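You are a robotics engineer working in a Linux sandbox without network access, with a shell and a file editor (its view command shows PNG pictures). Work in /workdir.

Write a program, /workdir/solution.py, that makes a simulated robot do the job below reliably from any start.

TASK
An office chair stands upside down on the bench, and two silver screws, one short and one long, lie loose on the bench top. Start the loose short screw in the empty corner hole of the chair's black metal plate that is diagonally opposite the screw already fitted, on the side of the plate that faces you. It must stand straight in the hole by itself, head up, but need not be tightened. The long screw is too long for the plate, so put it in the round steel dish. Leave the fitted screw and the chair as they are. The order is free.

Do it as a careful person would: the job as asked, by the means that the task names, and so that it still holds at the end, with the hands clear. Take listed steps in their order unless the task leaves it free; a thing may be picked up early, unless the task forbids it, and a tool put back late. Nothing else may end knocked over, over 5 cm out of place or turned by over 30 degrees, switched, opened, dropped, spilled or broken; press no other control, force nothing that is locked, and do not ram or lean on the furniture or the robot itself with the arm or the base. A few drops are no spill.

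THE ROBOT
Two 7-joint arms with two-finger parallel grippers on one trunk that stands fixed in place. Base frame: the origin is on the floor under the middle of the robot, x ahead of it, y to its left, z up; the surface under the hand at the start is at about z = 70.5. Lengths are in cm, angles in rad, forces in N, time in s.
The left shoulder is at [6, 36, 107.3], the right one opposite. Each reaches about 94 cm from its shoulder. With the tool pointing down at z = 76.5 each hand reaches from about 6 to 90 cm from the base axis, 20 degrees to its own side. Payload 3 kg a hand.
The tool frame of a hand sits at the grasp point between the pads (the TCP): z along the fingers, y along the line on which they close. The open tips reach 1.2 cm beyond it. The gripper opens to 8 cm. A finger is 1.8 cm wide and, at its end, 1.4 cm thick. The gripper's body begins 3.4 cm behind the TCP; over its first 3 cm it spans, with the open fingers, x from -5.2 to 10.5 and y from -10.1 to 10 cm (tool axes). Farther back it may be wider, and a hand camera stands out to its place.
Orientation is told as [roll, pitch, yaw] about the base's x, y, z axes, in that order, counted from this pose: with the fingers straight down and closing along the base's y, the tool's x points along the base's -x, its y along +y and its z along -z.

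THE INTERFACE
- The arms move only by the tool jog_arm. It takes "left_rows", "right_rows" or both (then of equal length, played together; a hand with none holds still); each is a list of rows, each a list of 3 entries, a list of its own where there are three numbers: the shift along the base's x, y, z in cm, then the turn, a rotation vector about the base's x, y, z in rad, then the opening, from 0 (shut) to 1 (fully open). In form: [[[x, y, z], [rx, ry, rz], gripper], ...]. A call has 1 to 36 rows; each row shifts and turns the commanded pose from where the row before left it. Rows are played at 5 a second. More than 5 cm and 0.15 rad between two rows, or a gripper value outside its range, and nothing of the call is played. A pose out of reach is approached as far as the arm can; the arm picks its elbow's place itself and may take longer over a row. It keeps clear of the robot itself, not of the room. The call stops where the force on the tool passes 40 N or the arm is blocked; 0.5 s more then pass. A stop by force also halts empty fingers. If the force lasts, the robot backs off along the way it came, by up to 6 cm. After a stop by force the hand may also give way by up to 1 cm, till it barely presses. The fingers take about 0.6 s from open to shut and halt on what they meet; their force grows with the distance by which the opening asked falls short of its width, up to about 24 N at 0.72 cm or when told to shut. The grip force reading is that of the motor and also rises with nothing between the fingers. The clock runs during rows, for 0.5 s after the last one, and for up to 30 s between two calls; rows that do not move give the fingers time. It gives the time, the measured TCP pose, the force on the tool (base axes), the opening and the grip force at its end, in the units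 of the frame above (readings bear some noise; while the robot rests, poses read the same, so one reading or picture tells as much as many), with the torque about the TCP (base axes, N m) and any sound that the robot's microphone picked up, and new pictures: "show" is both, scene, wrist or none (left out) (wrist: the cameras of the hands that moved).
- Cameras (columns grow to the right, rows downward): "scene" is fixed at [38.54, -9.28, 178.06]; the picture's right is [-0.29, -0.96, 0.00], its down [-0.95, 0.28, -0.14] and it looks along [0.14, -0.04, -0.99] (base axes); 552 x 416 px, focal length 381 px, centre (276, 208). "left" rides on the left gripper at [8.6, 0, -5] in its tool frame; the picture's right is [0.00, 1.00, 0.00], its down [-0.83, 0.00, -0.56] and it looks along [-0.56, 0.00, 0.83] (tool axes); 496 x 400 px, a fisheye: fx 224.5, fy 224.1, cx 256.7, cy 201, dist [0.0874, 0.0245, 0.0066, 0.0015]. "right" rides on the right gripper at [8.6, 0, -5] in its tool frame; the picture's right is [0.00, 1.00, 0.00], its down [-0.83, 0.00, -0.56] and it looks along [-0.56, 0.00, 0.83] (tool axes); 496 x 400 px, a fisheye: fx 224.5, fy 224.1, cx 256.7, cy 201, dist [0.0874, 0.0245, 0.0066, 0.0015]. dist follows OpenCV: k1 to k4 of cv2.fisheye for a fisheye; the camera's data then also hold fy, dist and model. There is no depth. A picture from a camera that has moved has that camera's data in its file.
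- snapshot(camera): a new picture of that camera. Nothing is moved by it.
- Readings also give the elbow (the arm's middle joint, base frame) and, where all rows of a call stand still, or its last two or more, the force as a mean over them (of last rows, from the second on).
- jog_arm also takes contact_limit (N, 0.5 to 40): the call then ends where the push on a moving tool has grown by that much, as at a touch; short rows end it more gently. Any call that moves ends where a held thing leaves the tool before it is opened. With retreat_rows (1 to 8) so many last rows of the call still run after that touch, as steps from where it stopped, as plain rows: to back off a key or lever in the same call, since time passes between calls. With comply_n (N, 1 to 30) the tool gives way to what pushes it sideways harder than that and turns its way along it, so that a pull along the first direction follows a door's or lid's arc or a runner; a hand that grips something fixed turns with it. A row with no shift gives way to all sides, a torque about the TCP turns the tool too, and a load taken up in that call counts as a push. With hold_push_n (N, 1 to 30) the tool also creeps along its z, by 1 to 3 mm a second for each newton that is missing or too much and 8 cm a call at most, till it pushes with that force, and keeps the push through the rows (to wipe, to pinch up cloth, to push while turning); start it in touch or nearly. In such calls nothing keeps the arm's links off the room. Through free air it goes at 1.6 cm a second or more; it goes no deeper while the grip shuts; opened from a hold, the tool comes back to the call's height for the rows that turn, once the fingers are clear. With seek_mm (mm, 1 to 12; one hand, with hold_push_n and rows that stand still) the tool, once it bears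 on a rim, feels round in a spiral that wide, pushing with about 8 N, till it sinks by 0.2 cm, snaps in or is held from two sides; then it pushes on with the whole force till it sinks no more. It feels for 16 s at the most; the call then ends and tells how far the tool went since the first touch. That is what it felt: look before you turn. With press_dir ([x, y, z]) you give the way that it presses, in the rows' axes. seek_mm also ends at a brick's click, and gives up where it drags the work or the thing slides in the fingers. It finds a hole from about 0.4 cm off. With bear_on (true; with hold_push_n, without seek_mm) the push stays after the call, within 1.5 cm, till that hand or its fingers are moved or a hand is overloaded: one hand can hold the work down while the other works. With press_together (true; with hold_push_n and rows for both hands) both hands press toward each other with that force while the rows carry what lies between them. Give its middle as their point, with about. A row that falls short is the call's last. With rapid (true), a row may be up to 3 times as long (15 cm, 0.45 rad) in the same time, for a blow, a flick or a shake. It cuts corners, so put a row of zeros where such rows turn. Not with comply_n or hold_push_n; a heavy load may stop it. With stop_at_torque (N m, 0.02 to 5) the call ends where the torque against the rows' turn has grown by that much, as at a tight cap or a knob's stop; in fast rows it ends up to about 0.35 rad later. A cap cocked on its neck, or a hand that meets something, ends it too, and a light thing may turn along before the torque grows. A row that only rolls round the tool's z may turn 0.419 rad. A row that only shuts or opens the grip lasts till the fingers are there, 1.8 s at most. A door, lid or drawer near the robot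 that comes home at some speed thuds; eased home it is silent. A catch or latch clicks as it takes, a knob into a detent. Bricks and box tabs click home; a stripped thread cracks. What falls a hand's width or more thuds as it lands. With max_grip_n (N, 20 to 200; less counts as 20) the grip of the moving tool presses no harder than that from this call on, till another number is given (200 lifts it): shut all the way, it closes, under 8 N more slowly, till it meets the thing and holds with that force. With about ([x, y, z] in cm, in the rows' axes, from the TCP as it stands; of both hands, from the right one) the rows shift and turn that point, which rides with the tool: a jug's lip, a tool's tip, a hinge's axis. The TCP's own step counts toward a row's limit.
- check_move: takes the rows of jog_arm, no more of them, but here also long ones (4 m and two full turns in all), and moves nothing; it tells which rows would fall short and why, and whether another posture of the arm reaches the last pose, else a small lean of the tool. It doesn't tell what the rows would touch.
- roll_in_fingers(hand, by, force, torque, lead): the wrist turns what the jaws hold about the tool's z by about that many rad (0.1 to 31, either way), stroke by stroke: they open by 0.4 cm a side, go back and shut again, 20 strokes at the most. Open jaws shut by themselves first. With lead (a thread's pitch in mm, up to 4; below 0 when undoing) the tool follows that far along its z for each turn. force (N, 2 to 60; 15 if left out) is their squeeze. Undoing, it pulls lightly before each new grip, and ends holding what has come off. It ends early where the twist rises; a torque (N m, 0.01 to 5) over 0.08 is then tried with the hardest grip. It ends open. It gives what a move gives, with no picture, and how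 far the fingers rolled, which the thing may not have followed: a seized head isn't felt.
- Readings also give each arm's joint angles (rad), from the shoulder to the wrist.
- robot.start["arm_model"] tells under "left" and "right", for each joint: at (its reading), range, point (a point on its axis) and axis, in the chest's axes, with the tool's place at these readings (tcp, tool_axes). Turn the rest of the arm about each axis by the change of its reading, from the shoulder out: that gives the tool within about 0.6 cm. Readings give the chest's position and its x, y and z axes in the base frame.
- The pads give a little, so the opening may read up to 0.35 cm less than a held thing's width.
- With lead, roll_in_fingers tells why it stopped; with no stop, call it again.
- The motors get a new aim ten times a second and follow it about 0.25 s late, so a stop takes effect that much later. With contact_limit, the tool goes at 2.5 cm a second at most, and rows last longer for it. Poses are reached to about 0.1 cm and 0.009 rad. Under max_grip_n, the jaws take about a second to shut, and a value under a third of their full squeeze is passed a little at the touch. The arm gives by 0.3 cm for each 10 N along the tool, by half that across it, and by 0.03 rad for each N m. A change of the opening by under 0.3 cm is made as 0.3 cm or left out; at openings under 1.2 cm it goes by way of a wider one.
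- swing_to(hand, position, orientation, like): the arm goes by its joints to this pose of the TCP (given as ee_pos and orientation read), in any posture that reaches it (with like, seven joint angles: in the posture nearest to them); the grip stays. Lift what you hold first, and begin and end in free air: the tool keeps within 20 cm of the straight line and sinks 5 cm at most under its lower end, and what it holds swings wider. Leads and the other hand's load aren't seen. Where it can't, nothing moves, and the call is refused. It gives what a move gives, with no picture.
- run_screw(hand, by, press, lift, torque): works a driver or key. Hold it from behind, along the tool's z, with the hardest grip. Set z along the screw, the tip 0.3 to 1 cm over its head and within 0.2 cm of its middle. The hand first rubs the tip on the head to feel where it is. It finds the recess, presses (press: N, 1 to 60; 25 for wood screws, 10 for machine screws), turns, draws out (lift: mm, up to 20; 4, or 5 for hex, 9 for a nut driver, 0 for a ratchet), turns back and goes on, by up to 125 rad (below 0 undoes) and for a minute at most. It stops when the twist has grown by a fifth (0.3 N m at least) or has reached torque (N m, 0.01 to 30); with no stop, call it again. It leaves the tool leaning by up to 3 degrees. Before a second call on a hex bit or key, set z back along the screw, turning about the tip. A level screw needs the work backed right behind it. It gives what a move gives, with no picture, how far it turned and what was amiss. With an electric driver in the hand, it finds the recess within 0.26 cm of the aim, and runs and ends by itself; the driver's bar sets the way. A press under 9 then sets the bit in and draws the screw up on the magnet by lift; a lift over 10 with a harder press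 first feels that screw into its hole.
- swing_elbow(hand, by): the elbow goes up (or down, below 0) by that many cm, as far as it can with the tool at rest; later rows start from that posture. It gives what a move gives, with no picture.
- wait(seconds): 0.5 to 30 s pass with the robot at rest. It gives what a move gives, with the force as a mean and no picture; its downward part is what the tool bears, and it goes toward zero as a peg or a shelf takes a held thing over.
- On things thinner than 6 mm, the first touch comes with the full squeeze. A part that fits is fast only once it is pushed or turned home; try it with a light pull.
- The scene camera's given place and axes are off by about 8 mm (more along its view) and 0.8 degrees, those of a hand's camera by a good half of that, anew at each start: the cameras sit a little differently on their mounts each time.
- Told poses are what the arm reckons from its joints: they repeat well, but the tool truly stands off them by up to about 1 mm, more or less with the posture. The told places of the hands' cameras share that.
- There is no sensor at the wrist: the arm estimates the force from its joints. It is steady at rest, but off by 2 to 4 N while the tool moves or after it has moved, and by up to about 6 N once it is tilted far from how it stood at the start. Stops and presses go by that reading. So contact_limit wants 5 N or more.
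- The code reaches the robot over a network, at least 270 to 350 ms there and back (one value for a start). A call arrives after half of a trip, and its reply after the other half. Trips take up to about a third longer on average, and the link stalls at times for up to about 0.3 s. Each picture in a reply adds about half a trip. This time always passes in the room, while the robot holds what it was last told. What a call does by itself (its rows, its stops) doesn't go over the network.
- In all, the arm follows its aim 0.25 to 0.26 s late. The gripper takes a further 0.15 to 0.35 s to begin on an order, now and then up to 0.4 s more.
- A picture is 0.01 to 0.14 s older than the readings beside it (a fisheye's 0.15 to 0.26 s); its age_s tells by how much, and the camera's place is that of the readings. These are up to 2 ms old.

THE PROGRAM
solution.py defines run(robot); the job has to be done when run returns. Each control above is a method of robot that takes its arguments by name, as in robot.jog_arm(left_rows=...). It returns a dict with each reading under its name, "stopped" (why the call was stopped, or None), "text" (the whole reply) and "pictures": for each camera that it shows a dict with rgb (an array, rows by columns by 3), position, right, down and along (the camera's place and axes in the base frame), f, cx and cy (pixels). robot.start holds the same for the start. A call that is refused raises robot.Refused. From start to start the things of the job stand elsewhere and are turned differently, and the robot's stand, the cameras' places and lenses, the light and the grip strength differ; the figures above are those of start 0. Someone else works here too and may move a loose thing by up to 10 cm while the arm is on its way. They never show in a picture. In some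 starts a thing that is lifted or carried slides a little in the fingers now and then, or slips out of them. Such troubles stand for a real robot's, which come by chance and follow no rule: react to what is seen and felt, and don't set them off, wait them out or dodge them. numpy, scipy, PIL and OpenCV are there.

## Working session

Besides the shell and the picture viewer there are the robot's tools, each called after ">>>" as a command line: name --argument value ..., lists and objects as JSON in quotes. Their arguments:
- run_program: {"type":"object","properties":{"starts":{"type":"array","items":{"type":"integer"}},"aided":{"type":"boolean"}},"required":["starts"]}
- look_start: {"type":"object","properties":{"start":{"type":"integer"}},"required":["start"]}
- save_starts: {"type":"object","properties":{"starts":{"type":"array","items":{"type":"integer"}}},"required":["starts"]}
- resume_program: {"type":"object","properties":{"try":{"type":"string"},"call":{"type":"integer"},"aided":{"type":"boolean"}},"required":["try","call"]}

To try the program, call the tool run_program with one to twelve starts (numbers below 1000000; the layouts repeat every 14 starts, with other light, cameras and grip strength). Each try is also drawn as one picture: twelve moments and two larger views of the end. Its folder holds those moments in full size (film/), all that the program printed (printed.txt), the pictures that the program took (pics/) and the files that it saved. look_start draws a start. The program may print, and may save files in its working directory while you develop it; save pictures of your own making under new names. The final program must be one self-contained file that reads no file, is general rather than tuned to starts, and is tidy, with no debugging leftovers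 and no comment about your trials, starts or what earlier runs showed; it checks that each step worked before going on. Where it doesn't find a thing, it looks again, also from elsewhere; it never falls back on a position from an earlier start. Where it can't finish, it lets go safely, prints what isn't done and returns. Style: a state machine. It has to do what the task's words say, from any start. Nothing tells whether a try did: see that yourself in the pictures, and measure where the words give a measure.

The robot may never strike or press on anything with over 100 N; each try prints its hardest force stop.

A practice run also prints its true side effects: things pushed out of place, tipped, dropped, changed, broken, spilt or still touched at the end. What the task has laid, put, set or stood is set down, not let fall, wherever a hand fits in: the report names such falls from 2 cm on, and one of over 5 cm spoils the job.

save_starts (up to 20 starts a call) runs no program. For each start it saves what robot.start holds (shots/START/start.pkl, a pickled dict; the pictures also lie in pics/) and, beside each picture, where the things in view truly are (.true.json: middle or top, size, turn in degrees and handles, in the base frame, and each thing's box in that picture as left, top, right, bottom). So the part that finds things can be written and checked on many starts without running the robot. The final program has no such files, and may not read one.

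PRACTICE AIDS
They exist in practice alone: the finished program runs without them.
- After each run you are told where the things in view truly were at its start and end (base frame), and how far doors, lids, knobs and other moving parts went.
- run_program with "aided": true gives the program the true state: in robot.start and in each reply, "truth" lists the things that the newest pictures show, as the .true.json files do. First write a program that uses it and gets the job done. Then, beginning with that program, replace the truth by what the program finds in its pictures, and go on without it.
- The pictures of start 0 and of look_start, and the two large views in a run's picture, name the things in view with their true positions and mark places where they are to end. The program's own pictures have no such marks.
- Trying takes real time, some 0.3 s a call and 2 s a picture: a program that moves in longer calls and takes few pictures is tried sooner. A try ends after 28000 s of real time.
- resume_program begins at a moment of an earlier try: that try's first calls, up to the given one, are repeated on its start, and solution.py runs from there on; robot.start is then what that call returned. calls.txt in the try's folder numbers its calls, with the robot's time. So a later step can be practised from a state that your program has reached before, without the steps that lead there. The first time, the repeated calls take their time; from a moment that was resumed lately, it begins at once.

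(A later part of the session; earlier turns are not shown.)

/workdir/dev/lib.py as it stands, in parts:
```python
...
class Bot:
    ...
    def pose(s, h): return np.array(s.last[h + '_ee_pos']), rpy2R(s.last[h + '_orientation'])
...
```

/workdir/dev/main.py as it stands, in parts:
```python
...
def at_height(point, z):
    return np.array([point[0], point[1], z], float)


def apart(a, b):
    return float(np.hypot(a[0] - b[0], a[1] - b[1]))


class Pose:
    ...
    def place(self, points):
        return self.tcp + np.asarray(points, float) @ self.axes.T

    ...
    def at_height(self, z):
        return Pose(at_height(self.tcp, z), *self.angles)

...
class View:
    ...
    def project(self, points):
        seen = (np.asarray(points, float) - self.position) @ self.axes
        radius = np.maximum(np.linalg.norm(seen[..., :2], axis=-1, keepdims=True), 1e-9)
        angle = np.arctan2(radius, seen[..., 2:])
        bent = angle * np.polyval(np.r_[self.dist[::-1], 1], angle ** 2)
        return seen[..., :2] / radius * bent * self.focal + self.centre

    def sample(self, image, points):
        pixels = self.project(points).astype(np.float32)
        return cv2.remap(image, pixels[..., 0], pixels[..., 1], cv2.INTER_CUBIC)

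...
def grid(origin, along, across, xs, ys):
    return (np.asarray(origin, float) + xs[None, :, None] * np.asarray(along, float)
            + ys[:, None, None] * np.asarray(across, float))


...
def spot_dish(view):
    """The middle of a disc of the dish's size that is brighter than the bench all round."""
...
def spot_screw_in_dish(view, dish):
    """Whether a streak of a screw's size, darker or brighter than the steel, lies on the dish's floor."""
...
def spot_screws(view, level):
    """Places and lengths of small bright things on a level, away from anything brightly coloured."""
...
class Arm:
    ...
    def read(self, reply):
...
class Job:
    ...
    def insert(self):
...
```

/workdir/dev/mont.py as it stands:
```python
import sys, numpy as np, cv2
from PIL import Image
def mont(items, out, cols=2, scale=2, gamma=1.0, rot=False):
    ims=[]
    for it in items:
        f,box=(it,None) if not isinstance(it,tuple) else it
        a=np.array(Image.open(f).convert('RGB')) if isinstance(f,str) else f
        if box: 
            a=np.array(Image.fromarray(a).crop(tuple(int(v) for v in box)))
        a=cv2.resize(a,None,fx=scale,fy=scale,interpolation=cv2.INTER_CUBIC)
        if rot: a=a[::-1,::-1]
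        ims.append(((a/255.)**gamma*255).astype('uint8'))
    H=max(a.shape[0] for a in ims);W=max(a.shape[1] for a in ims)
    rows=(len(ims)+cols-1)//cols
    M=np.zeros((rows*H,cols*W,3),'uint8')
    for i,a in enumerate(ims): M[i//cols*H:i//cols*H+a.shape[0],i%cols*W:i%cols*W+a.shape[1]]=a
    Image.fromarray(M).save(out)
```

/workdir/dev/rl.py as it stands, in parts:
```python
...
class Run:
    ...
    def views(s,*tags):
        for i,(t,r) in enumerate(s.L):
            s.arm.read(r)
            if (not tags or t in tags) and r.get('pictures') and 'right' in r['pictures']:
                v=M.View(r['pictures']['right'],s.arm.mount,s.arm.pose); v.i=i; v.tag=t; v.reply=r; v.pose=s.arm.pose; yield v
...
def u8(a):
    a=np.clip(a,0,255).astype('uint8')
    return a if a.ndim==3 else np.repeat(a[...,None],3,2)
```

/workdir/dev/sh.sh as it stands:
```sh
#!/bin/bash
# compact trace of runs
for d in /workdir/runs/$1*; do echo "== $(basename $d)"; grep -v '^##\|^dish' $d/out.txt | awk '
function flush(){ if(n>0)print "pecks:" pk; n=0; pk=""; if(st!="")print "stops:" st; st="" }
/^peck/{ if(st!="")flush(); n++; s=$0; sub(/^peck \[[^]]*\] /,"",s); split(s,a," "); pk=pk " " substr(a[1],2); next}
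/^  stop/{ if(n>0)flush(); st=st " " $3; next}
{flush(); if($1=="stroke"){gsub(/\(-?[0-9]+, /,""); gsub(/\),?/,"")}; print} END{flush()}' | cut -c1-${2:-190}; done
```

>>> run_program --starts '[5003,5104,5205,5306,5407,5508,5609,5710,5811,5912]' --aided false

```text
start 5003: the program ran to its end; ended at 525 s after 311 calls; force stops 0; side effects: none; picture: runs/048_start5003/film.png
truly, at the start (base frame, cm): short screw middle [48.9, 8.6, 71.0], turned -90.0 degrees; near right plate hole top [80.5, 6.1, 78.0], turned -90.0 degrees; long screw middle [48.5, 22.6, 71.0], turned -90.0 degrees; screw dish middle [38.8, -26.8, 71.8], turned 44.0 degrees; castor socket middle [80.7, -11.7, 113.5], turned to 0.0 degrees (shut 0.0, open 360.0); castor middle [58.0, 13.6, 116.7], turned -90.0 degrees; stubby screwdriver middle [52.7, -30.9, 72.1], turned 87.0 degrees; gas lift middle [87.9, 17.5, 106.1], slid to -0.0 (shut -10.0, open 0.0); five-star base middle [87.9, 17.5, 112.1], turned to -0.0 degrees (shut 0.0, open 360.0); red screwdriver middle [83.8, 34.0, 80.0], turned -175.0 degrees; tilt housing middle [88.1, 16.8, 84.0], turned to -0.0 degrees (shut 0.0, open 12.0); lint roller middle [63.5, -57.1, 73.1], turned -86.0 degrees; short screw middle [91.4, 29.2, 77.9], turned -70.0 degrees; tilt mechanism middle [87.8, 18.1, 80.3], turned -78.0 degrees; sponge middle [72.5, -54.0, 72.1]; chair seat middle [89.4, 19.2, 74.5], turned -90.0 degrees
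truly, at the end (base frame, cm): short screw middle [80.4, 6.1, 79.2], turned 100.0 degrees; near right plate hole top [80.4, 6.1, 78.0], turned -90.0 degrees; long screw middle [38.8, -26.7, 71.4], turned -116.0 degrees; screw dish middle [38.8, -26.8, 71.8], turned 44.0 degrees; stubby screwdriver middle [52.7, -30.9, 72.1], turned 87.0 degrees
truly, parts that move: castor socket turns from 0 (shut) to 360 (open) degrees: 0 at the start, 0 to 0 on the way, -0 at the end; gas lift slides from -100 (shut) to 0 (open) mm: -0 at the start, -0.5 to -0 on the way, -0.5 at the end; five-star base turns from 0 (shut) to 360 (open) degrees: -0 at the start, -0 to -0 on the way, -0 at the end; tilt housing turns from 0 (shut) to 12 (open) degrees: -0 at the start, -0 to -0 on the way, -0 at the end; tension knob turns from 0 (shut) to 1440 (open) degrees: 360 at the start, 360 to 360 on the way, 360 at the end; height lever turns from 0 (shut) to 12 (open) degrees: -0 at the start, -0 to -0 on the way, -0 at the end; sticky roll turns from 0 (shut) to 360 (open) degrees: 0 at the start, 0 to 0 on the way, 0 at the end
 [0 lines]

start 5104: the program ran to its end; ended at 1387 s after 872 calls; force stops 0; side effects: none; picture: runs/048_start5104/film.png
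truly, at the start (base frame, cm): short screw middle [48.9, -1.4, 71.0], turned -90.0 degrees; near right plate hole top [80.4, -3.9, 78.0], turned -90.0 degrees; long screw middle [48.5, 12.6, 71.0], turned -90.0 degrees; screw dish middle [32.0, -16.5, 71.8], turned -153.0 degrees; castor socket middle [80.7, -21.7, 113.5], turned to 0.0 degrees (shut 0.0, open 360.0); castor middle [58.0, 3.6, 116.7], turned -90.0 degrees; castor middle [76.7, 33.5, 116.7], turned -90.0 degrees; gas lift middle [87.9, 7.5, 106.1], slid to -0.0 (shut -10.0, open 0.0); stubby screwdriver middle [52.7, -40.9, 72.1], turned 87.0 degrees; five-star base middle [87.9, 7.5, 112.1], turned to -0.0 degrees (shut 0.0, open 360.0); tension knob middle [89.5, 0.2, 85.2], turned to 360.0 degrees (shut 0.0, open 1440.0); tilt housing middle [88.1, 6.8, 84.0], turned to -0.0 degrees (shut 0.0, open 12.0); red screwdriver middle [83.8, 24.0, 80.0], turned -175.0 degrees
truly, at the end (base frame, cm): short screw middle [80.5, -3.9, 79.2], turned 98.0 degrees; near right plate hole top [80.5, -3.9, 78.0], turned -90.0 degrees; long screw middle [32.1, -16.3, 71.4], turned 38.0 degrees; screw dish middle [32.0, -16.5, 71.8], turned -153.0 degrees; stubby screwdriver middle [52.7, -40.9, 72.1], turned 87.0 degrees; castor middle [58.0, 3.6, 116.5], turned -90.0 degrees
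truly, parts that move: castor socket turns from 0 (shut) to 360 (open) degrees: 0 at the start, 0 to 0 on the way, -0 at the end; gas lift slides from -100 (shut) to 0 (open) mm: -0 at the start, -1.9 to -0 on the way, -1.9 at the end; five-star base turns from 0 (shut) to 360 (open) degrees: -0 at the start, -0 to -0 on the way, -0 at the end; tension knob turns from 0 (shut) to 1440 (open) degrees: 360 at the start, 360 to 360 on the way, 360 at the end; tilt housing turns from 0 (shut) to 12 (open) degrees: -0 at the start, -0 to -0 on the way, -0 at the end; height lever turns from 0 (shut) to 12 (open) degrees: -0 at the start, -0 to -0 on the way, -0 at the end
start_thread: the thread did not catch | start_thread: the thread did not catch | screw_in: the fingers did not take the screw [3 lines]

start 5205: the program ran to its end; ended at 500 s after 301 calls; force stops 0; side effects: none; picture: runs/048_start5205/film.png
truly, at the start (base frame, cm): short screw middle [53.9, 3.6, 71.0], turned -90.0 degrees; near right plate hole top [85.5, 1.1, 78.0], turned -90.0 degrees; long screw middle [53.5, 17.6, 71.0], turned -90.0 degrees; screw dish middle [69.8, -21.9, 71.8], turned 83.0 degrees; castor middle [63.0, 8.6, 116.7], turned -90.0 degrees; gas lift middle [92.9, 12.5, 106.1], slid to -0.0 (shut -10.0, open 0.0); five-star base middle [92.9, 12.5, 112.1], turned to -0.0 degrees (shut 0.0, open 360.0); stubby screwdriver middle [57.7, -35.9, 72.1], turned 87.0 degrees; tilt housing middle [93.1, 11.8, 84.0], turned to -0.0 degrees (shut 0.0, open 12.0); tilt mechanism middle [92.8, 13.1, 80.3], turned -78.0 degrees; tension knob middle [94.5, 5.2, 85.2], turned to 360.0 degrees (shut 0.0, open 1440.0); red screwdriver middle [88.8, 29.0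, 80.0], turned -175.0 degrees; chair seat middle [94.4, 14.2, 74.5], turned -90.0 degrees
truly, at the end (base frame, cm): short screw middle [85.5, 1.1, 79.2], turned 132.0 degrees; near right plate hole top [85.5, 1.1, 78.0], turned -90.0 degrees; long screw middle [69.6, -21.6, 71.4], turned -144.0 degrees; screw dish middle [69.8, -21.9, 71.8], turned 83.0 degrees; stubby screwdriver middle [57.7, -35.9, 72.1], turned 87.0 degrees
truly, parts that move: gas lift slides from -100 (shut) to 0 (open) mm: -0 at the start, -0.5 to -0 on the way, -0.5 at the end; five-star base turns from 0 (shut) to 360 (open) degrees: -0 at the start, -0 to -0 on the way, 0 at the end; tilt housing turns from 0 (shut) to 12 (open) degrees: -0 at the start, -0 to -0 on the way, -0 at the end; tension knob turns from 0 (shut) to 1440 (open) degrees: 360 at the start, 360 to 360 on the way, 360 at the end; height lever turns from 0 (shut) to 12 (open) degrees: -0 at the start, -0 to -0 on the way, -0 at the end
 [0 lines]

start 5306: the program ran to its end; ended at 1606 s after 945 calls; force stops 0; side effects: none; picture: runs/048_start5306/film.png
truly, at the start (base frame, cm): short screw middle [53.9, 3.6, 71.0], turned -90.0 degrees; near right plate hole top [85.5, 1.1, 78.0], turned -90.0 degrees; long screw middle [53.5, 17.6, 71.0], turned -90.0 degrees; screw dish middle [36.5, -28.1, 71.8], turned 105.0 degrees; castor middle [63.0, 8.6, 116.7], turned -90.0 degrees; castor socket middle [85.7, -16.7, 113.5], turned to 0.0 degrees (shut 0.0, open 360.0); stubby screwdriver middle [57.7, -35.9, 72.1], turned 87.0 degrees; gas lift middle [92.9, 12.5, 106.1], slid to -0.0 (shut -10.0, open 0.0); five-star base middle [92.9, 12.5, 112.1], turned to -0.0 degrees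 (shut 0.0, open 360.0); tilt housing middle [93.1, 11.8, 84.0], turned to -0.0 degrees (shut 0.0, open 12.0)
truly, at the end (base frame, cm): short screw middle [75.4, -2.6, 79.8], turned 167.0 degrees; near right plate hole top [85.5, 1.1, 78.0], turned -90.0 degrees; long screw middle [36.4, -27.9, 71.4], turned -118.0 degrees; screw dish middle [36.5, -28.1, 71.8], turned 105.0 degrees; stubby screwdriver middle [57.7, -35.9, 72.1], turned 87.0 degrees
truly, parts that move: castor socket turns from 0 (shut) to 360 (open) degrees: 0 at the start, 0 to 0 on the way, 0 at the end; gas lift slides from -100 (shut) to 0 (open) mm: -0 at the start, -0.4 to -0 on the way, -0.4 at the end; five-star base turns from 0 (shut) to 360 (open) degrees: -0 at the start, -0 to -0 on the way, -0 at the end; tilt housing turns from 0 (shut) to 12 (open) degrees: -0 at the start, -0 to -0 on the way, -0 at the end; tension knob turns from 0 (shut) to 1440 (open) degrees: 360 at the start, 360 to 360 on the way, 360 at the end; height lever turns from 0 (shut) to 12 (open) degrees: -0 at the start, -0 to -0 on the way, -0 at the end; sticky roll turns from 0 (shut) to 360 (open) degrees: 0 at the start, 0 to 0 on the way, 0 at the end
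find_short: the short screw was not found | find_short: the short screw was not found | Not done: the short screw is not started in its hole. [14 lines]

start 5407: the program ran to its end; ended at 583 s after 360 calls; force stops 0; side effects: none; picture: runs/048_start5407/film.png
truly, at the start (base frame, cm): short screw middle [53.9, 3.6, 71.0], turned -90.0 degrees; near right plate hole top [85.5, 1.1, 78.0], turned -90.0 degrees; long screw middle [53.5, 17.6, 71.0], turned -90.0 degrees; screw dish middle [42.0, -29.6, 71.8], turned -150.0 degrees; castor middle [63.0, 8.6, 116.7], turned -90.0 degrees; stubby screwdriver middle [57.7, -35.9, 72.1], turned 87.0 degrees; castor socket middle [85.7, -16.7, 113.5], turned to 0.0 degrees (shut 0.0, open 360.0); gas lift middle [92.9, 12.5, 106.1], slid to -0.0 (shut -10.0, open 0.0); five-star base middle [92.9, 12.5, 112.1], turned to -0.0 degrees (shut 0.0, open 360.0); lint roller middle [68.5, -62.1, 73.1], turned -86.0 degrees
truly, at the end (base frame, cm): short screw middle [85.4, 1.1, 79.2], turned 106.0 degrees; near right plate hole top [85.4, 1.1, 78.0], turned -90.0 degrees; long screw middle [42.2, -29.7, 71.4], turned -121.0 degrees; screw dish middle [42.0, -29.6, 71.8], turned -150.0 degrees; stubby screwdriver middle [57.7, -35.9, 72.1], turned 87.0 degrees
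truly, parts that move: castor socket turns from 0 (shut) to 360 (open) degrees: 0 at the start, 0 to 0 on the way, 0 at the end; gas lift slides from -100 (shut) to 0 (open) mm: -0 at the start, -0.5 to -0 on the way, -0.5 at the end; five-star base turns from 0 (shut) to 360 (open) degrees: -0 at the start, -0 to -0 on the way, -0 at the end; tension knob turns from 0 (shut) to 1440 (open) degrees: 360 at the start, 360 to 360 on the way, 360 at the end; tilt housing turns from 0 (shut) to 12 (open) degrees: -0 at the start, -0 to -0 on the way, -0 at the end; height lever turns from 0 (shut) to 12 (open) degrees: -0 at the start, -0 to -0 on the way, -0 at the end
 [0 lines]

start 5508: the program ran to its end; ended at 569 s after 340 calls; force stops 0; side effects: none; picture: runs/048_start5508/film.png
truly, at the start (base frame, cm): short screw middle [48.9, -1.4, 71.0], turned -90.0 degrees; near right plate hole top [80.4, -3.9, 78.0], turned -90.0 degrees; long screw middle [48.5, 12.6, 71.0], turned -90.0 degrees; screw dish middle [30.0, -10.2, 71.8], turned 164.0 degrees; castor middle [58.0, 3.6, 116.7], turned -90.0 degrees; red screwdriver middle [83.8, 24.0, 80.0], turned -175.0 degrees; gas lift middle [87.9, 7.5, 106.1], slid to -0.0 (shut -10.0, open 0.0); five-star base middle [87.9, 7.5, 112.1], turned to -0.0 degrees (shut 0.0, open 360.0); tilt housing middle [88.1, 6.8, 84.0], turned to -0.0 degrees (shut 0.0, open 12.0); tilt mechanism middle [87.8, 8.1, 80.3], turned -78.0 degrees; chair seat middle [89.4, 9.2, 74.5], turned -90.0 degrees; height lever middle [96.9, 11.9, 84.5], turned to -0.0 degrees (shut 0.0, open 12.0); tension knob middle [89.5, 0.2, 85.2], turned to 360.0 degrees (shut 0.0, open 1440.0); stubby screwdriver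 middle [52.7, -40.9, 72.1], turned 87.0 degrees
truly, at the end (base frame, cm): short screw middle [80.4, -3.9, 79.2], turned 130.0 degrees; near right plate hole top [80.4, -3.9, 78.0], turned -90.0 degrees; long screw middle [30.1, -10.2, 71.4], turned -85.0 degrees; screw dish middle [30.0, -10.2, 71.8], turned 164.0 degrees; stubby screwdriver middle [52.7, -40.9, 72.1], turned 87.0 degrees; castor middle [58.0, 3.6, 116.6], turned -90.0 degrees
truly, parts that move: gas lift slides from -100 (shut) to 0 (open) mm: -0 at the start, -0.5 to -0 on the way, -0.5 at the end; five-star base turns from 0 (shut) to 360 (open) degrees: -0 at the start, -0 to -0 on the way, -0 at the end; tilt housing turns from 0 (shut) to 12 (open) degrees: -0 at the start, -0 to -0 on the way, -0 at the end; height lever turns from 0 (shut) to 12 (open) degrees: -0 at the start, -0 to -0 on the way, -0 at the end; tension knob turns from 0 (shut) to 1440 (open) degrees: 360 at the start, 360 to 360 on the way, 360 at the end
 [0 lines]

start 5609: the program ran to its end; ended at 1421 s after 837 calls; force stops 0; side effects: none; picture: runs/048_start5609/film.png
truly, at the start (base frame, cm): short screw middle [48.9, 3.6, 71.0], turned -90.0 degrees; near right plate hole top [80.5, 1.1, 78.0], turned -90.0 degrees; long screw middle [48.5, 17.6, 71.0], turned -90.0 degrees; screw dish middle [38.9, -6.7, 71.8], turned -89.0 degrees; castor middle [58.0, 8.6, 116.7], turned -90.0 degrees; gas lift middle [87.9, 12.5, 106.1], slid to -0.0 (shut -10.0, open 0.0); five-star base middle [87.9, 12.5, 112.1], turned to -0.0 degrees (shut 0.0, open 360.0); stubby screwdriver middle [52.7, -35.9, 72.1], turned 87.0 degrees; tension knob middle [89.5, 5.2, 85.2], turned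 to 360.0 degrees (shut 0.0, open 1440.0)
truly, at the end (base frame, cm): short screw middle [80.4, 1.1, 79.1], turned 86.0 degrees; near right plate hole top [80.4, 1.1, 78.0], turned -90.0 degrees; long screw middle [38.9, -6.5, 71.4], turned -90.0 degrees; screw dish middle [38.9, -6.7, 71.8], turned -89.0 degrees; stubby screwdriver middle [52.7, -35.9, 72.1], turned 87.0 degrees; castor middle [58.0, 8.6, 116.6], turned -90.0 degrees
truly, parts that move: gas lift slides from -100 (shut) to 0 (open) mm: -0 at the start, -0.5 to -0 on the way, -0.5 at the end; five-star base turns from 0 (shut) to 360 (open) degrees: -0 at the start, -0 to -0 on the way, 0 at the end; tension knob turns from 0 (shut) to 1440 (open) degrees: 360 at the start, 360 to 360 on the way, 360 at the end; tilt housing turns from 0 (shut) to 12 (open) degrees: -0 at the start, -0 to -0 on the way, -0 at the end; height lever turns from 0 (shut) to 12 (open) degrees: -0 at the start, -0 to -0 on the way, -0 at the end; sticky roll turns from 0 (shut) to 360 (open) degrees: 0 at the start, 0 to 0 on the way, 0 at the end
take_long: the long screw was not found | take_long: the long screw was not found | Not done: the long screw is not in the dish. [9 lines]

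start 5710: the program ran to its end; ended at 524 s after 307 calls; force stops 0; side effects: none; picture: runs/048_start5710/film.png
truly, at the start (base frame, cm): short screw middle [48.9, -1.4, 71.0], turned -90.0 degrees; near right plate hole top [80.4, -3.9, 78.0], turned -90.0 degrees; long screw middle [48.5, 12.6, 71.0], turned -90.0 degrees; screw dish middle [50.0, -16.9, 71.8], turned -91.0 degrees; castor middle [58.0, 3.6, 116.7], turned -90.0 degrees; gas lift middle [87.9, 7.5, 106.1], slid to -0.0 (shut -10.0, open 0.0); red screwdriver middle [83.8, 24.0, 80.0], turned -175.0 degrees; stubby screwdriver middle [52.7, -40.9, 72.1], turned 87.0 degrees; five-star base middle [87.9, 7.5, 112.1], turned to -0.0 degrees (shut 0.0, open 360.0); tilt housing middle [88.1, 6.8, 84.0], turned to -0.0 degrees (shut 0.0, open 12.0); tilt mechanism middle [87.8, 8.1, 80.3], turned -78.0 degrees; chair seat middle [89.4, 9.2, 74.5], turned -90.0 degrees; height lever middle [96.9, 11.9, 84.5], turned to -0.0 degrees (shut 0.0, open 12.0); tension knob middle [89.5, 0.2, 85.2], turned to 360.0 degrees (shut 0.0, open 1440.0)
truly, at the end (base frame, cm): short screw middle [80.5, -3.9, 79.2], turned 100.0 degrees; near right plate hole top [80.5, -3.9, 78.0], turned -90.0 degrees; long screw middle [49.8, -17.0, 71.4], turned -109.0 degrees; screw dish middle [50.0, -16.9, 71.8], turned -91.0 degrees; stubby screwdriver middle [52.7, -40.9, 72.1], turned 87.0 degrees; castor middle [58.0, 3.6, 116.6], turned -90.0 degrees
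truly, parts that move: gas lift slides from -100 (shut) to 0 (open) mm: -0 at the start, -0.5 to -0 on the way, -0.5 at the end; five-star base turns from 0 (shut) to 360 (open) degrees: -0 at the start, -0 to -0 on the way, -0 at the end; tilt housing turns from 0 (shut) to 12 (open) degrees: -0 at the start, -0 to -0 on the way, -0 at the end; height lever turns from 0 (shut) to 12 (open) degrees: -0 at the start, -0 to -0 on the way, -0 at the end; tension knob turns from 0 (shut) to 1440 (open) degrees: 360 at the start, 360 to 360 on the way, 360 at the end
 [0 lines]

start 5811: the program ran to its end; ended at 525 s after 312 calls; force stops 0; side effects: none; picture: runs/048_start5811/film.png
truly, at the start (base frame, cm): short screw middle [48.9, 3.6, 71.0], turned -90.0 degrees; near right plate hole top [80.5, 1.1, 78.0], turned -90.0 degrees; long screw middle [48.5, 17.6, 71.0], turned -90.0 degrees; screw dish middle [33.6, -27.8, 71.8], turned -72.0 degrees; castor middle [58.0, 8.6, 116.7], turned -90.0 degrees; castor socket middle [80.7, -16.7, 113.5], turned to 0.0 degrees (shut 0.0, open 360.0); stubby screwdriver middle [52.7, -35.9, 72.1], turned 87.0 degrees; gas lift middle [87.9, 12.5, 106.1], slid to -0.0 (shut -10.0, open 0.0); five-star base middle [87.9, 12.5, 112.1], turned to -0.0 degrees (shut 0.0, open 360.0); tilt housing middle [88.1, 11.8, 84.0], turned to -0.0 degrees (shut 0.0, open 12.0)
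truly, at the end (base frame, cm): short screw middle [80.5, 1.1, 79.2], turned 130.0 degrees; near right plate hole top [80.5, 1.1, 78.0], turned -90.0 degrees; long screw middle [33.8, -28.0, 71.4], turned -115.0 degrees; screw dish middle [33.6, -27.8, 71.8], turned -72.0 degrees; stubby screwdriver middle [52.7, -35.9, 72.1], turned 87.0 degrees; castor middle [58.0, 8.6, 116.6], turned -90.0 degrees
truly, parts that move: castor socket turns from 0 (shut) to 360 (open) degrees: 0 at the start, 0 to 0 on the way, 0 at the end; gas lift slides from -100 (shut) to 0 (open) mm: -0 at the start, -0.5 to -0 on the way, -0.5 at the end; five-star base turns from 0 (shut) to 360 (open) degrees: -0 at the start, -0 to -0 on the way, -0 at the end; tilt housing turns from 0 (shut) to 12 (open) degrees: -0 at the start, -0 to -0 on the way, -0 at the end; tension knob turns from 0 (shut) to 1440 (open) degrees: 360 at the start, 360 to 360 on the way, 360 at the end; height lever turns from 0 (shut) to 12 (open) degrees: -0 at the start, -0 to -0 on the way, -0 at the end
 [0 lines]

start 5912: the program ran to its end; ended at 607 s after 353 calls; force stops 0; side effects: none; picture: runs/048_start5912/film.png
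truly, at the start (base frame, cm): short screw middle [53.9, -6.4, 71.0], turned -90.0 degrees; near right plate hole top [85.4, -8.9, 78.0], turned -90.0 degrees; long screw middle [53.5, 7.6, 71.0], turned -90.0 degrees; screw dish middle [38.8, -27.3, 71.8], turned 58.0 degrees; castor middle [63.0, -1.4, 116.7], turned -90.0 degrees; gas lift middle [92.9, 2.5, 106.1], slid to -0.0 (shut -10.0, open 0.0); five-star base middle [92.9, 2.5, 112.1], turned to -0.0 degrees (shut 0.0, open 360.0); tilt housing middle [93.1, 1.8, 84.0], turned to -0.0 degrees (shut 0.0, open 12.0); red screwdriver middle [88.8, 19.0, 80.0], turned -175.0 degrees; tilt mechanism middle [92.8, 3.1, 80.3], turned -78.0 degrees; tension knob middle [94.5, -4.8, 85.2], turned to 360.0 degrees (shut 0.0, open 1440.0); chair seat middle [94.4, 4.2, 74.5], turned -90.0 degrees; stubby screwdriver middle [57.7, -45.9, 72.1], turned 87.0 degrees; height lever middle [101.9, 6.9, 84.5], turned to -0.0 degrees (shut 0.0, open 12.0); castor socket middle [85.7, -26.7, 113.5], turned to 0.0 degrees (shut 0.0, open 360.0)
truly, at the end (base frame, cm): short screw middle [85.5, -8.9, 79.2], turned 101.0 degrees; near right plate hole top [85.5, -8.9, 78.0], turned -90.0 degrees; long screw middle [39.0, -27.3, 71.4], turned -118.0 degrees; screw dish middle [38.8, -27.3, 71.8], turned 58.0 degrees; stubby screwdriver middle [57.7, -45.9, 72.1], turned 87.0 degrees; castor middle [63.0, -1.4, 116.6], turned -90.0 degrees
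truly, parts that move: gas lift slides from -100 (shut) to 0 (open) mm: -0 at the start, -0.7 to -0 on the way, -0.7 at the end; five-star base turns from 0 (shut) to 360 (open) degrees: -0 at the start, -0 to -0 on the way, -0 at the end; tilt housing turns from 0 (shut) to 12 (open) degrees: -0 at the start, -0 to -0 on the way, -0 at the end; tension knob turns from 0 (shut) to 1440 (open) degrees: 360 at the start, 360 to 360 on the way, 360 at the end; height lever turns from 0 (shut) to 12 (open) degrees: -0 at the start, -0 to -0 on the way, -0 at the end; castor socket turns from 0 (shut) to 360 (open) degrees: 0 at the start, 0 to 0 on the way, -0 at the end
 [0 lines]
```

```bash
cd /workdir; bash dev/sh.sh 048_start5306 | head -24; grep '^##' runs/048_start5306/out.txt | head -16 | tr '\n' ';'; echo; bash dev/sh.sh 048_start5104; bash dev/sh.sh 048_start5609 | head -8; ls -la runs/048_start5306/log.pkl runs/048_start5609/log.pkl; ls runs/048_start5306/pics | wc -l
```

```text
== 048_start5306
hole [85.48  1.08 78.5 ] 11.81 [ 8.45 -0.06 -4.79]
in dish False
screw [52.25 18.2  71.15] 337.90 3.05 70.50
in dish True
screw [53.11  4.14 71.15] 328.83 2.25 70.50
pinch [-0.41 -0.    0.85] -1.08 1.16 None [53.13  4.03 75.05]
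pecks: 9.07 9.03 9.07 8.77 9.05 9.04 9.03 9.02 9.05 8.99 9.03 9.02 9.01 8.98 9.03 9.04 8.97 8.99 9.00 8.92 8.98 8.98 8.95 8.91 8.88 8.87 8.83 8.41
stops: None None
!! feel_upright the screw is not in the hole call 277 [85.69  1.22 81.26] [11.98 36.1   0.79] [0.508, 1.29, -0.129, 0.892, -0.119, 0.358, 0.407]
holds False [0.  0.6 1. ] None
screw [61.29  5.54 71.15] 328.08 2.25 70.50
pinch [-0.39 -0.    0.87] 2.02 1.16 None [61.22  5.42 75.06]
pecks: 9.03 8.70 8.74 8.25
stops: -0.69 0.36 0.46 -0.28 -0.29 0.25 0.25 -0.66
upright [-0.05 -0.  ] 0.12 None
!! swing_head the screw slipped out of the fingers call 401 [85.23 -0.05 81.21] [77.62 36.04 -7.39] [0.101, 1.447, 0.681, 0.702, -0.18, 0.693, -1.196]
inspected False [85.58  1.2  80.25] None
holds False [-2.1  0.6 -0.1] None
regripped 1.18 None
stops: -0.89 -0.21
!! feel_upright the arm did not reach its pose call 449 [84.97  0.75 80.92] [11.8 36.1  0. ] [0.553, 1.253, -0.197, 0.981, -0.04, 0.314, 0.377]
holds False [-1.7  3.8  2.1] None
!! recover the screw slipped out of the fingers call 456 [67.78 -8.08 83.67] [35.66 18.11 -0.11] [0.243, 0.63, 0.175, 1.936, -0.098, 0.276, -0.164]
## clear_the_view call 0 t 0.00;## calibrate call 1 t 2.80;## find_chair call 9 t 19.00;## find_hole call 13 t 25.80;## inspect_dish call 22 t 41.20;## take_long call 31 t 56.70;## put_long call 47 t 89.80;## inspect_dish call 59 t 117.20;## find_short call 65 t 129.90;## pinch_short call 72 t 142.40;## inspect_pinch call 83 t 161.20;## insert call 84 t 162.40;## start_thread call 247 t 399.50;## recover call 277 t 446.30;## find_short call 290 t 473.30;## pinch_short call 298 t 486.20;
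== 048_start5104
hole [80.45 -3.97 78.5 ] 11.77 [ 8.59  0.46 -5.3 ]
in dish False
screw [47.27 13.14 71.15] 337.38 3.05 70.50
in dish True
screw [48.11 -0.95 71.15] 329.99 2.25 70.50
pinch [-0.39 -0.    0.8 ] 0.96 1.15 None [48.06 -0.99 75.17]
pecks: 8.83 8.81 8.01
stops: -0.63 0.44 0.38 -0.58
upright [-0.03  0.01] 0.06 None
stroke z 80.26 idle -0.57 
holds False [-1.9 -0.4  6.7] None
stops: -0.94 0.33 0.40 -0.79 -0.81 0.21 0.17 -0.79
upright [-0.06 -0.01] 0.13 None
stroke z 80.25 idle -0.35 
holds False [-1.6 -0.3  5.6] None
!! start_thread the thread did not catch call 295 [79.65 -4.4  80.76] [27.35 36.22 -1.06] [0.358, 0.99, 0.056, 1.499, -0.009, 0.023, -0.101]
inspected False [80.55 -3.76 80.25] None
holds False [-0.4 -1.8 -1.6] None
regripped 1.15 None
stops: -0.57 0.54 0.41 -0.46
upright [-0. -0.] 0.02 None
stroke z 80.28 idle -0.77 
holds False [-1.3 -0.2  5.7] None
stops: -0.55 0.66 0.83 -0.52 -0.44 0.65 0.27 -0.44
upright [0. 0.] -0.02 None
stroke z 80.22 idle -1.13 
holds False [-1.9 -1.5  5.5] None
!! start_thread the thread did not catch call 493 [79.8  -4.54 80.59] [27.86 36.04  0.09] [0.316, 0.998, 0.101, 1.491, -0.023, 0.031, -0.119]
inspected False [80.26 -4.17 80.25] None
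holds False [ 0.2 -0.2  1.2] None
regripped 1.13 None
stops: -0.71 0.28 0.33 -0.30 -0.28 0.16 0.19 -0.28
upright [-0.04  0.07] 0.18 None
stroke z 80.13 idle 5.12 
holds True [-0.3 -3.3 10. ] None
!! screw_in the fingers did not take the screw call 622 [80.   -5.04 81.09] [63.53 35.7  -0.09] [-0.161, 1.168, 0.691, 1.372, -0.255, 0.368, -0.845]
inspected False [80.51 -3.87 80.25] None
holds False [ 1.3 -0.3 -0.8] None
regripped 1.13 None
stops: -0.74 -0.12 0.21 -0.66 -0.69 0.16
upright [-0.02 -0.09] 0.20 None
stroke z 80.29 idle -0.88 
holds True [1.4 1.4 4.6] None
holds True [-5.2  0.8  4.4] None
inspected True [80.51 -3.87 80.25] None
== 048_start5609
hole [80.47  1.14 78.5 ] 11.91 [ 8.69  0.19 -5.64]
in dish False
screw [47.23 18.25 71.15] 337.06 3.05 70.50
in dish False
!! find_screw the long screw was not found call 130 [63.26 26.03 86.93] [195.83 -42.17   0.08] [0.888, 1.005, -0.079, 1.216, -0.862, 0.422, -1.841]
in dish False
!! find_screw the long screw was not found call 184 [62.68 23.34 86.93] [169.16 -42.17  -0.08] [1.299, 1.119, -0.641, 1.189, -0.199, 0.67, -1.749]
-rw-r--r-- 1 agent agent 114466206 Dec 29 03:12 runs/048_start5306/log.pkl
-rw-r--r-- 1 agent agent 109487570 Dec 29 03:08 runs/048_start5609/log.pkl
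378
```

```bash
cd /workdir; cat > /tmp/a.py <<'E'
import sys; sys.path.insert(0,'/workdir/dev')
from rl import *
R=Run('048_start5306')
def show(a,b):
    for i in range(a,b):
        t,r=R.L[i]; R.arm.read(r)
        print(i,t[:9],R.arm.pose.place(M.HEAD_GRIP),R.arm.pose.angles,R.arm.force,r['right_width'],(r['stopped'] or '')[:70])
show(393,403); print(); show(424,458)
ims=[]
for v in R.views('find_screw'):
    if v.i>456 and v.i<520 and M.apart(v.position,[75.4,-2.6])<14:
        print(v.i,v.position,[(p,round(s,1)) for p,s in M.spot_screws(v,M.SEAT) if M.apart(p,[75.4,-2.6])<3])
        c=v.project([75.4,-2.6,79.8]); ims.append((u8(v.rgb),(c[0]-50,c[1]-50,c[0]+50,c[1]+50)))
mont(ims,'/tmp/m.png',cols=4,scale=3)
E
python /tmp/a.py
```

```text
393 feel_upri [85.36  1.04 80.7 ] [11.83 35.95 -1.86] [-2.4 -0.2  1.6] 1.15 
394 swing_hea [85.36  1.05 80.68] [11.83 35.95 -1.86] [-2.  -0.1  1.6] 1.15 
395 swing_hea [85.32  1.04 80.65] [21.21 35.9  -2.37] [-0.4  1.3  0.6] 1.15 
396 swing_hea [85.3   0.99 80.65] [30.63 36.12 -1.99] [-1.1  0.4  0.1] 1.15 
397 swing_hea [85.38  1.03 80.82] [40.63 35.95 -2.04] [-2.8  2.4  3.2] 1.12 
398 swing_hea [85.38  1.01 80.81] [49.39 36.29 -2.03] [-2.1  1.6  5.3] 1.1 
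399 swing_hea [85.38  0.96 80.79] [58.59 36.01 -2.09] [-1.9  2.   6.8] 1.09 
400 swing_hea [85.48  0.91 80.83] [68.73 35.73 -2.19] [-2.4  0.6  7.8] 1.03 
401 swing_hea [85.46  0.75 80.8 ] [77.62 36.04 -7.39] [-2.  -1.   1.5] 0.0 stopped in row 3 (right hand): the held thing left the tool; the comma
402 recover [85.47  0.8  83.02] [77.63 35.98 -7.39] [-1.8 -0.6 -0.1] 0.0 

424 regrip [85.57  1.17 80.36] [27.67 35.98  0.  ] [-0.3  0.3  1.7] 1.18 
425 thread_ho [85.57  1.17 80.47] [27.74 35.87  0.09] [-0.7  0.1  1.5] 1.18 
426 thread_ho [85.58  1.16 80.57] [27.74 35.87  0.09] [-1.1  0.5  0.1] 1.18 
427 thread_ho [85.55  1.16 80.37] [27.74 35.87  0.09] [-2.1  0.6 -0.1] 1.18 
428 swing_hea [85.55  1.12 80.37] [27.83 35.98  0.14] [-1.9  2.4  0. ] 1.18 
429 swing_hea [85.5   1.09 80.52] [19.71 36.27 -0.23] [-0.8 -0.1  1. ] 1.16 
430 swing_hea [85.5   1.04 80.44] [12.2  35.81  0.23] [0.  0.6 0.8] 1.16 
431 swing_hea [85.48  1.08 80.43] [11.57 35.7  -0.33] [-1.  -0.3  0.6] 1.16 
432 feel_stop [85.26  1.04 80.49] [11.62 36.33  0.14] [0.7 0.5 0. ] 1.15 
433 feel_stop [85.21  1.02 80.48] [11.9  35.98  0.14] [-0.7  0.6  0.6] 1.15 
434 feel_stop [85.14  1.01 80.5 ] [11.94 36.1   0.19] [2.  0.6 1.7] 1.15 
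435 feel_stop [85.03  0.96 80.47] [11.97 36.1  -0.32] [1.2 0.5 1. ] 1.15 
436 feel_stop [84.96  0.91 80.44] [11.39 35.7   0.14] [2.7 0.  0.7] 1.15 
437 feel_stop [84.91  0.91 80.45] [11.8  36.33  0.  ] [ 2.7 -0.8  0.8] 1.15 
438 feel_stop [84.81  0.93 80.45] [11.69 35.87  0.  ] [ 4.  -0.5  0.2] 1.15 
439 feel_stop [84.8   0.92 80.45] [12.02 35.98 -0.09] [ 4.3 -0.8  0.8] 1.15 
440 feel_stop [84.63  0.92 80.54] [12.1  35.98 -0.14] [ 2.7 -1.9  0. ] 1.15 
441 feel_stop [84.61  0.93 80.54] [11.47 36.15 -0.14] [ 1.5 -0.8  1.6] 1.15 
442 feel_stop [84.6   0.91 80.54] [11.92 36.04  0.32] [5.9 1.1 1. ] 1.15 
443 feel_stop [85.23  1.15 80.47] [11.9  35.7  -0.19] [-8.5 -3.5  3.7] 1.14 
444 feel_stop [85.25  1.14 80.48] [11.9  35.92  0.14] [-11.5  -3.    3.5] 1.14 
445 feel_upri [85.3   1.13 80.44] [11.97 35.81  0.23] [-17.8  -3.2   3.5] 1.14 
446 feel_upri [85.51  1.19 80.42] [11.63 35.98 -0.23] [-17.3  -1.4   4.7] 1.15 
447 feel_upri [85.51  1.18 80.42] [11.67 35.98 -0.19] [-14.    1.3   3. ] 1.15 
448 feel_upri [85.5   1.15 80.42] [12.   36.27  0.51] [-13.    2.7   2.9] 1.15 
449 feel_upri [85.78  0.92 80.51] [11.8 36.1  0. ] [-3.5  3.9  2.1] 1.14 
450 thread_ho [85.79  0.92 80.52] [11.8  35.98  0.  ] [-2.1  4.3  0.2] 1.14 
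451 thread_ho [85.79  0.89 80.62] [11.8  35.98  0.  ] [-1.8  5.1 -0.8] 1.14 
452 thread_ho [85.81  0.84 80.77] [11.8 36.1  0. ] [-0.6  4.1 -0.2] 1.14 
453 thread_ho [85.84  0.79 80.58] [11.74 36.21 -0.09] [-1.7  3.8  2.1] 1.13 
454 recover [85.9   0.63 82.98] [11.63 36.1  -0.23] [-0.6  0.3  0.3] 1.13 
455 recover [84.32  0.58 83.6 ] [27.6  36.1   0.14] [-0.2  1.2  0.4] 1.13 
456 recover [68.32 -7.69 83.02] [35.66 18.11 -0.11] [-0.3  1.8  0.3] 0.0 stopped in row 5 (right hand): the held thing left the tool; the comma
457 recover [84.43  0.61 83.54] [27.8  35.81 -0.14] [-1.1  0.3  0.6] 0.0 
498 [71.89 -2.14 94.05] [(array([75.46, -2.62, 79.  ]), np.float64(1.8)), (array([73.82, -0.19, 79.  ]), np.float64(1.2))]
501 [75.58 -8.56 96.89] [(array([75.43, -2.46, 79.  ]), np.float64(2.1))]
503 [74.08  4.42 96.98] [(array([75.42, -2.75, 79.  ]), np.float64(2.2)), (array([73.82, -0.09, 79.  ]), np.float64(1.5))]
505 [74.26 -2.56 96.95] [(array([75.37, -2.61, 79.  ]), np.float64(1.7)), (array([73.86, -0.15, 79.  ]), np.float64(1.4))]
507 [73.73 -5.51 96.96] [(array([75.4 , -2.55, 79.  ]), np.float64(1.7)), (array([73.85, -0.18, 79.  ]), np.float64(1.5))]
509 [72.81  0.24 96.96] [(array([75.41, -2.61, 79.  ]), np.float64(1.9)), (array([73.85, -0.12, 79.  ]), np.float64(1.5))]
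```

View /tmp/m.png

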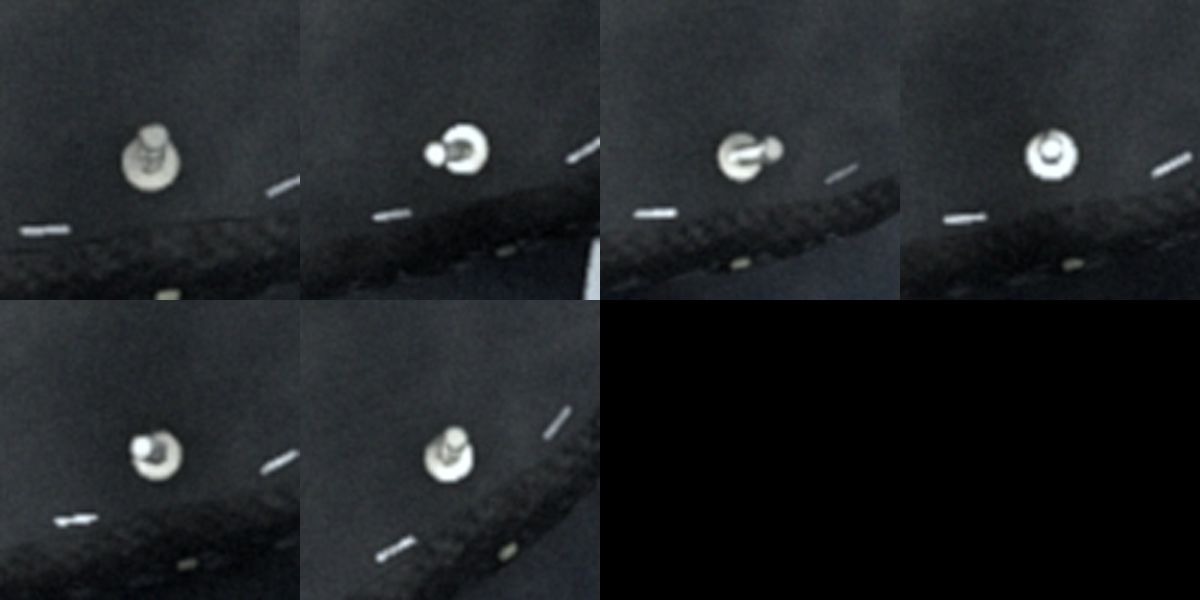

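```bash
cd /workdir; for d in runs/04[2348]*/out.txt; do awk -v n=$(basename $(dirname $d)) '
/^hole/{hx=$2} /^pinch/{s=$0; gsub(/[\[\]]/,"",s); split(s,a," "); printf "\n%s %s head %s %s sk %s w %s pecks", substr(n,10), hx, a[2],a[4],a[5],a[6]; c=0}
/^peck/{s=$0; sub(/^peck \[[^]]*\] /,"",s); split(s,a," "); c++; if(c<9) printf " %s", substr(a[1],2); else printf "."}
/^holds/{printf " %s", substr($2,1,1)} /^!!/{printf " !%s_%s", $4,$5} /^regripped/{printf " R"}' $d; done | cut -c1-170; cat > /tmp/a.py <<'E'
import sys; sys.path.insert(0,'/workdir/dev')
from rl import *
R=Run('048_start5609'); ims=[]
for v in R.views('find_dish','inspect_dish'):
    d=M.spot_dish(v)
    if d is not None and M.apart(d,v.position)<12 and len(ims)<8:
        xs=np.arange(-7.5,7.5,.06); p=M.grid(M.at_height(d,71.1),[1,0,0],[0,1,0],xs,xs)
        print(v.i,v.tag,v.position,M.spot_screw_in_dish(v,d)); ims.append(u8(v.sample(v.rgb,p)))
mont(ims,'/tmp/m.png',cols=4,scale=1.2)
E
echo; python /tmp/a.py
```

```text
15 [80.48 head -0.47 0.78 sk 1.72 w 1.17 pecks 8.88 8.56 8.08 F R T T
20 [80.45 head -0.41 0.89 sk 0.86 w 1.15 pecks 8.78 8.46 7.95 F R T T
3 [85.45 head -0.47 0.86 sk -1.02 w 1.17 pecks 8.81 8.01 F R T T
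10 [80.48 head -0.44 0.82 sk -1.21 w 1.14 pecks 8.84 8.50 8.13 T T
12 [80.48 head -0.45 0.8 sk 0.92 w 1.15 pecks 8.82 8.04 T T
13 [80.56 head -0.47 0.83 sk 2.83 w 1.13 pecks 8.86 8.04 T T
14 [85.45 head -0.42 0.88 sk 1.70 w 1.16 pecks 9.02 9.02 8.21 F F !thread_did F R F T T
16 [80.45 head -0.45 0.81 sk 1.47 w 1.15 pecks 8.95 8.11 F F !thread_did F R F T T
7 [85.5 head -0.43 0.77 sk -0.72 w 1.15 pecks 8.88 8.08 F F !thread_did F R T T
8 [80.45 head -0.46 0.9 sk 2.49 w 1.13 pecks 9.00 9.00 8.72 8.27 !screw_slipped F R F T T
9 [80.41 head -0.41 0.84 sk 0.77 w 1.14 pecks 8.78 7.95 T T
5003 [80.47 head -0.44 0.77 sk 0.88 w 1.15 pecks 8.85 8.05 T T
5104 [80.45 head -0.39 0.8 sk 0.96 w 1.15 pecks 8.83 8.81 8.01 F F !thread_did F R F F !thread_did F R T !fingers_did F R T T
5205 [85.48 head -0.4 0.85 sk 0.05 w 1.15 pecks 8.78 7.98 T T
5306 [85.48 head -0.41 0.85 sk -1.08 w 1.16 pecks 9.07 9.03 9.07 8.77 9.05 9.04 9.03 9.02.................... !screw_is F
5306 [85.48 head -0.39 0.87 sk 2.02 w 1.16 pecks 9.03 8.70 8.74 8.25 !screw_slipped F R !arm_did F !screw_slipped !short_screw !short_screw !short_screw !short_screw !sho
5407 [85.46 head -0.39 0.83 sk 0.26 w 1.15 pecks 9.03 9.01 8.72 9.03 8.73 8.72 9.02 9.01. T T
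5508 [80.45 head -0.39 0.87 sk 0.99 w 1.14 pecks 8.80 7.96 T T !long_screw !long_screw !long_screw !long_screw !long_screw !long_screw !long_screw !long_screw
5609 [80.47 head -0.45 0.8 sk -0.30 w 1.15 pecks 9.14 8.83 8.83 8.82 8.82 9.11 8.83 8.78...... T T
5710 [80.51 head -0.42 0.8 sk 1.54 w 1.15 pecks 8.82 8.02 T T
5811 [80.45 head -0.44 0.8 sk 0.73 w 1.17 pecks 8.96 8.14 T T
5912 [85.45 head -0.38 0.91 sk 0.51 w 1.15 pecks 8.99 8.18 T T

39 find_dish [ 38.49 -15.4   95.04] False
42 find_dish [38.   -5.83 93.46] False
65 find_dish [37.8  -5.89 93.45] True
78 find_dish [37.84 -5.66 93.46] False
80 inspect_dish [38.17 -5.87 88.45] False
134 find_dish [37.88 -5.88 93.47] False
136 inspect_dish [38.3  -5.75 88.52] False
188 find_dish [37.86 -5.91 93.55] False
```

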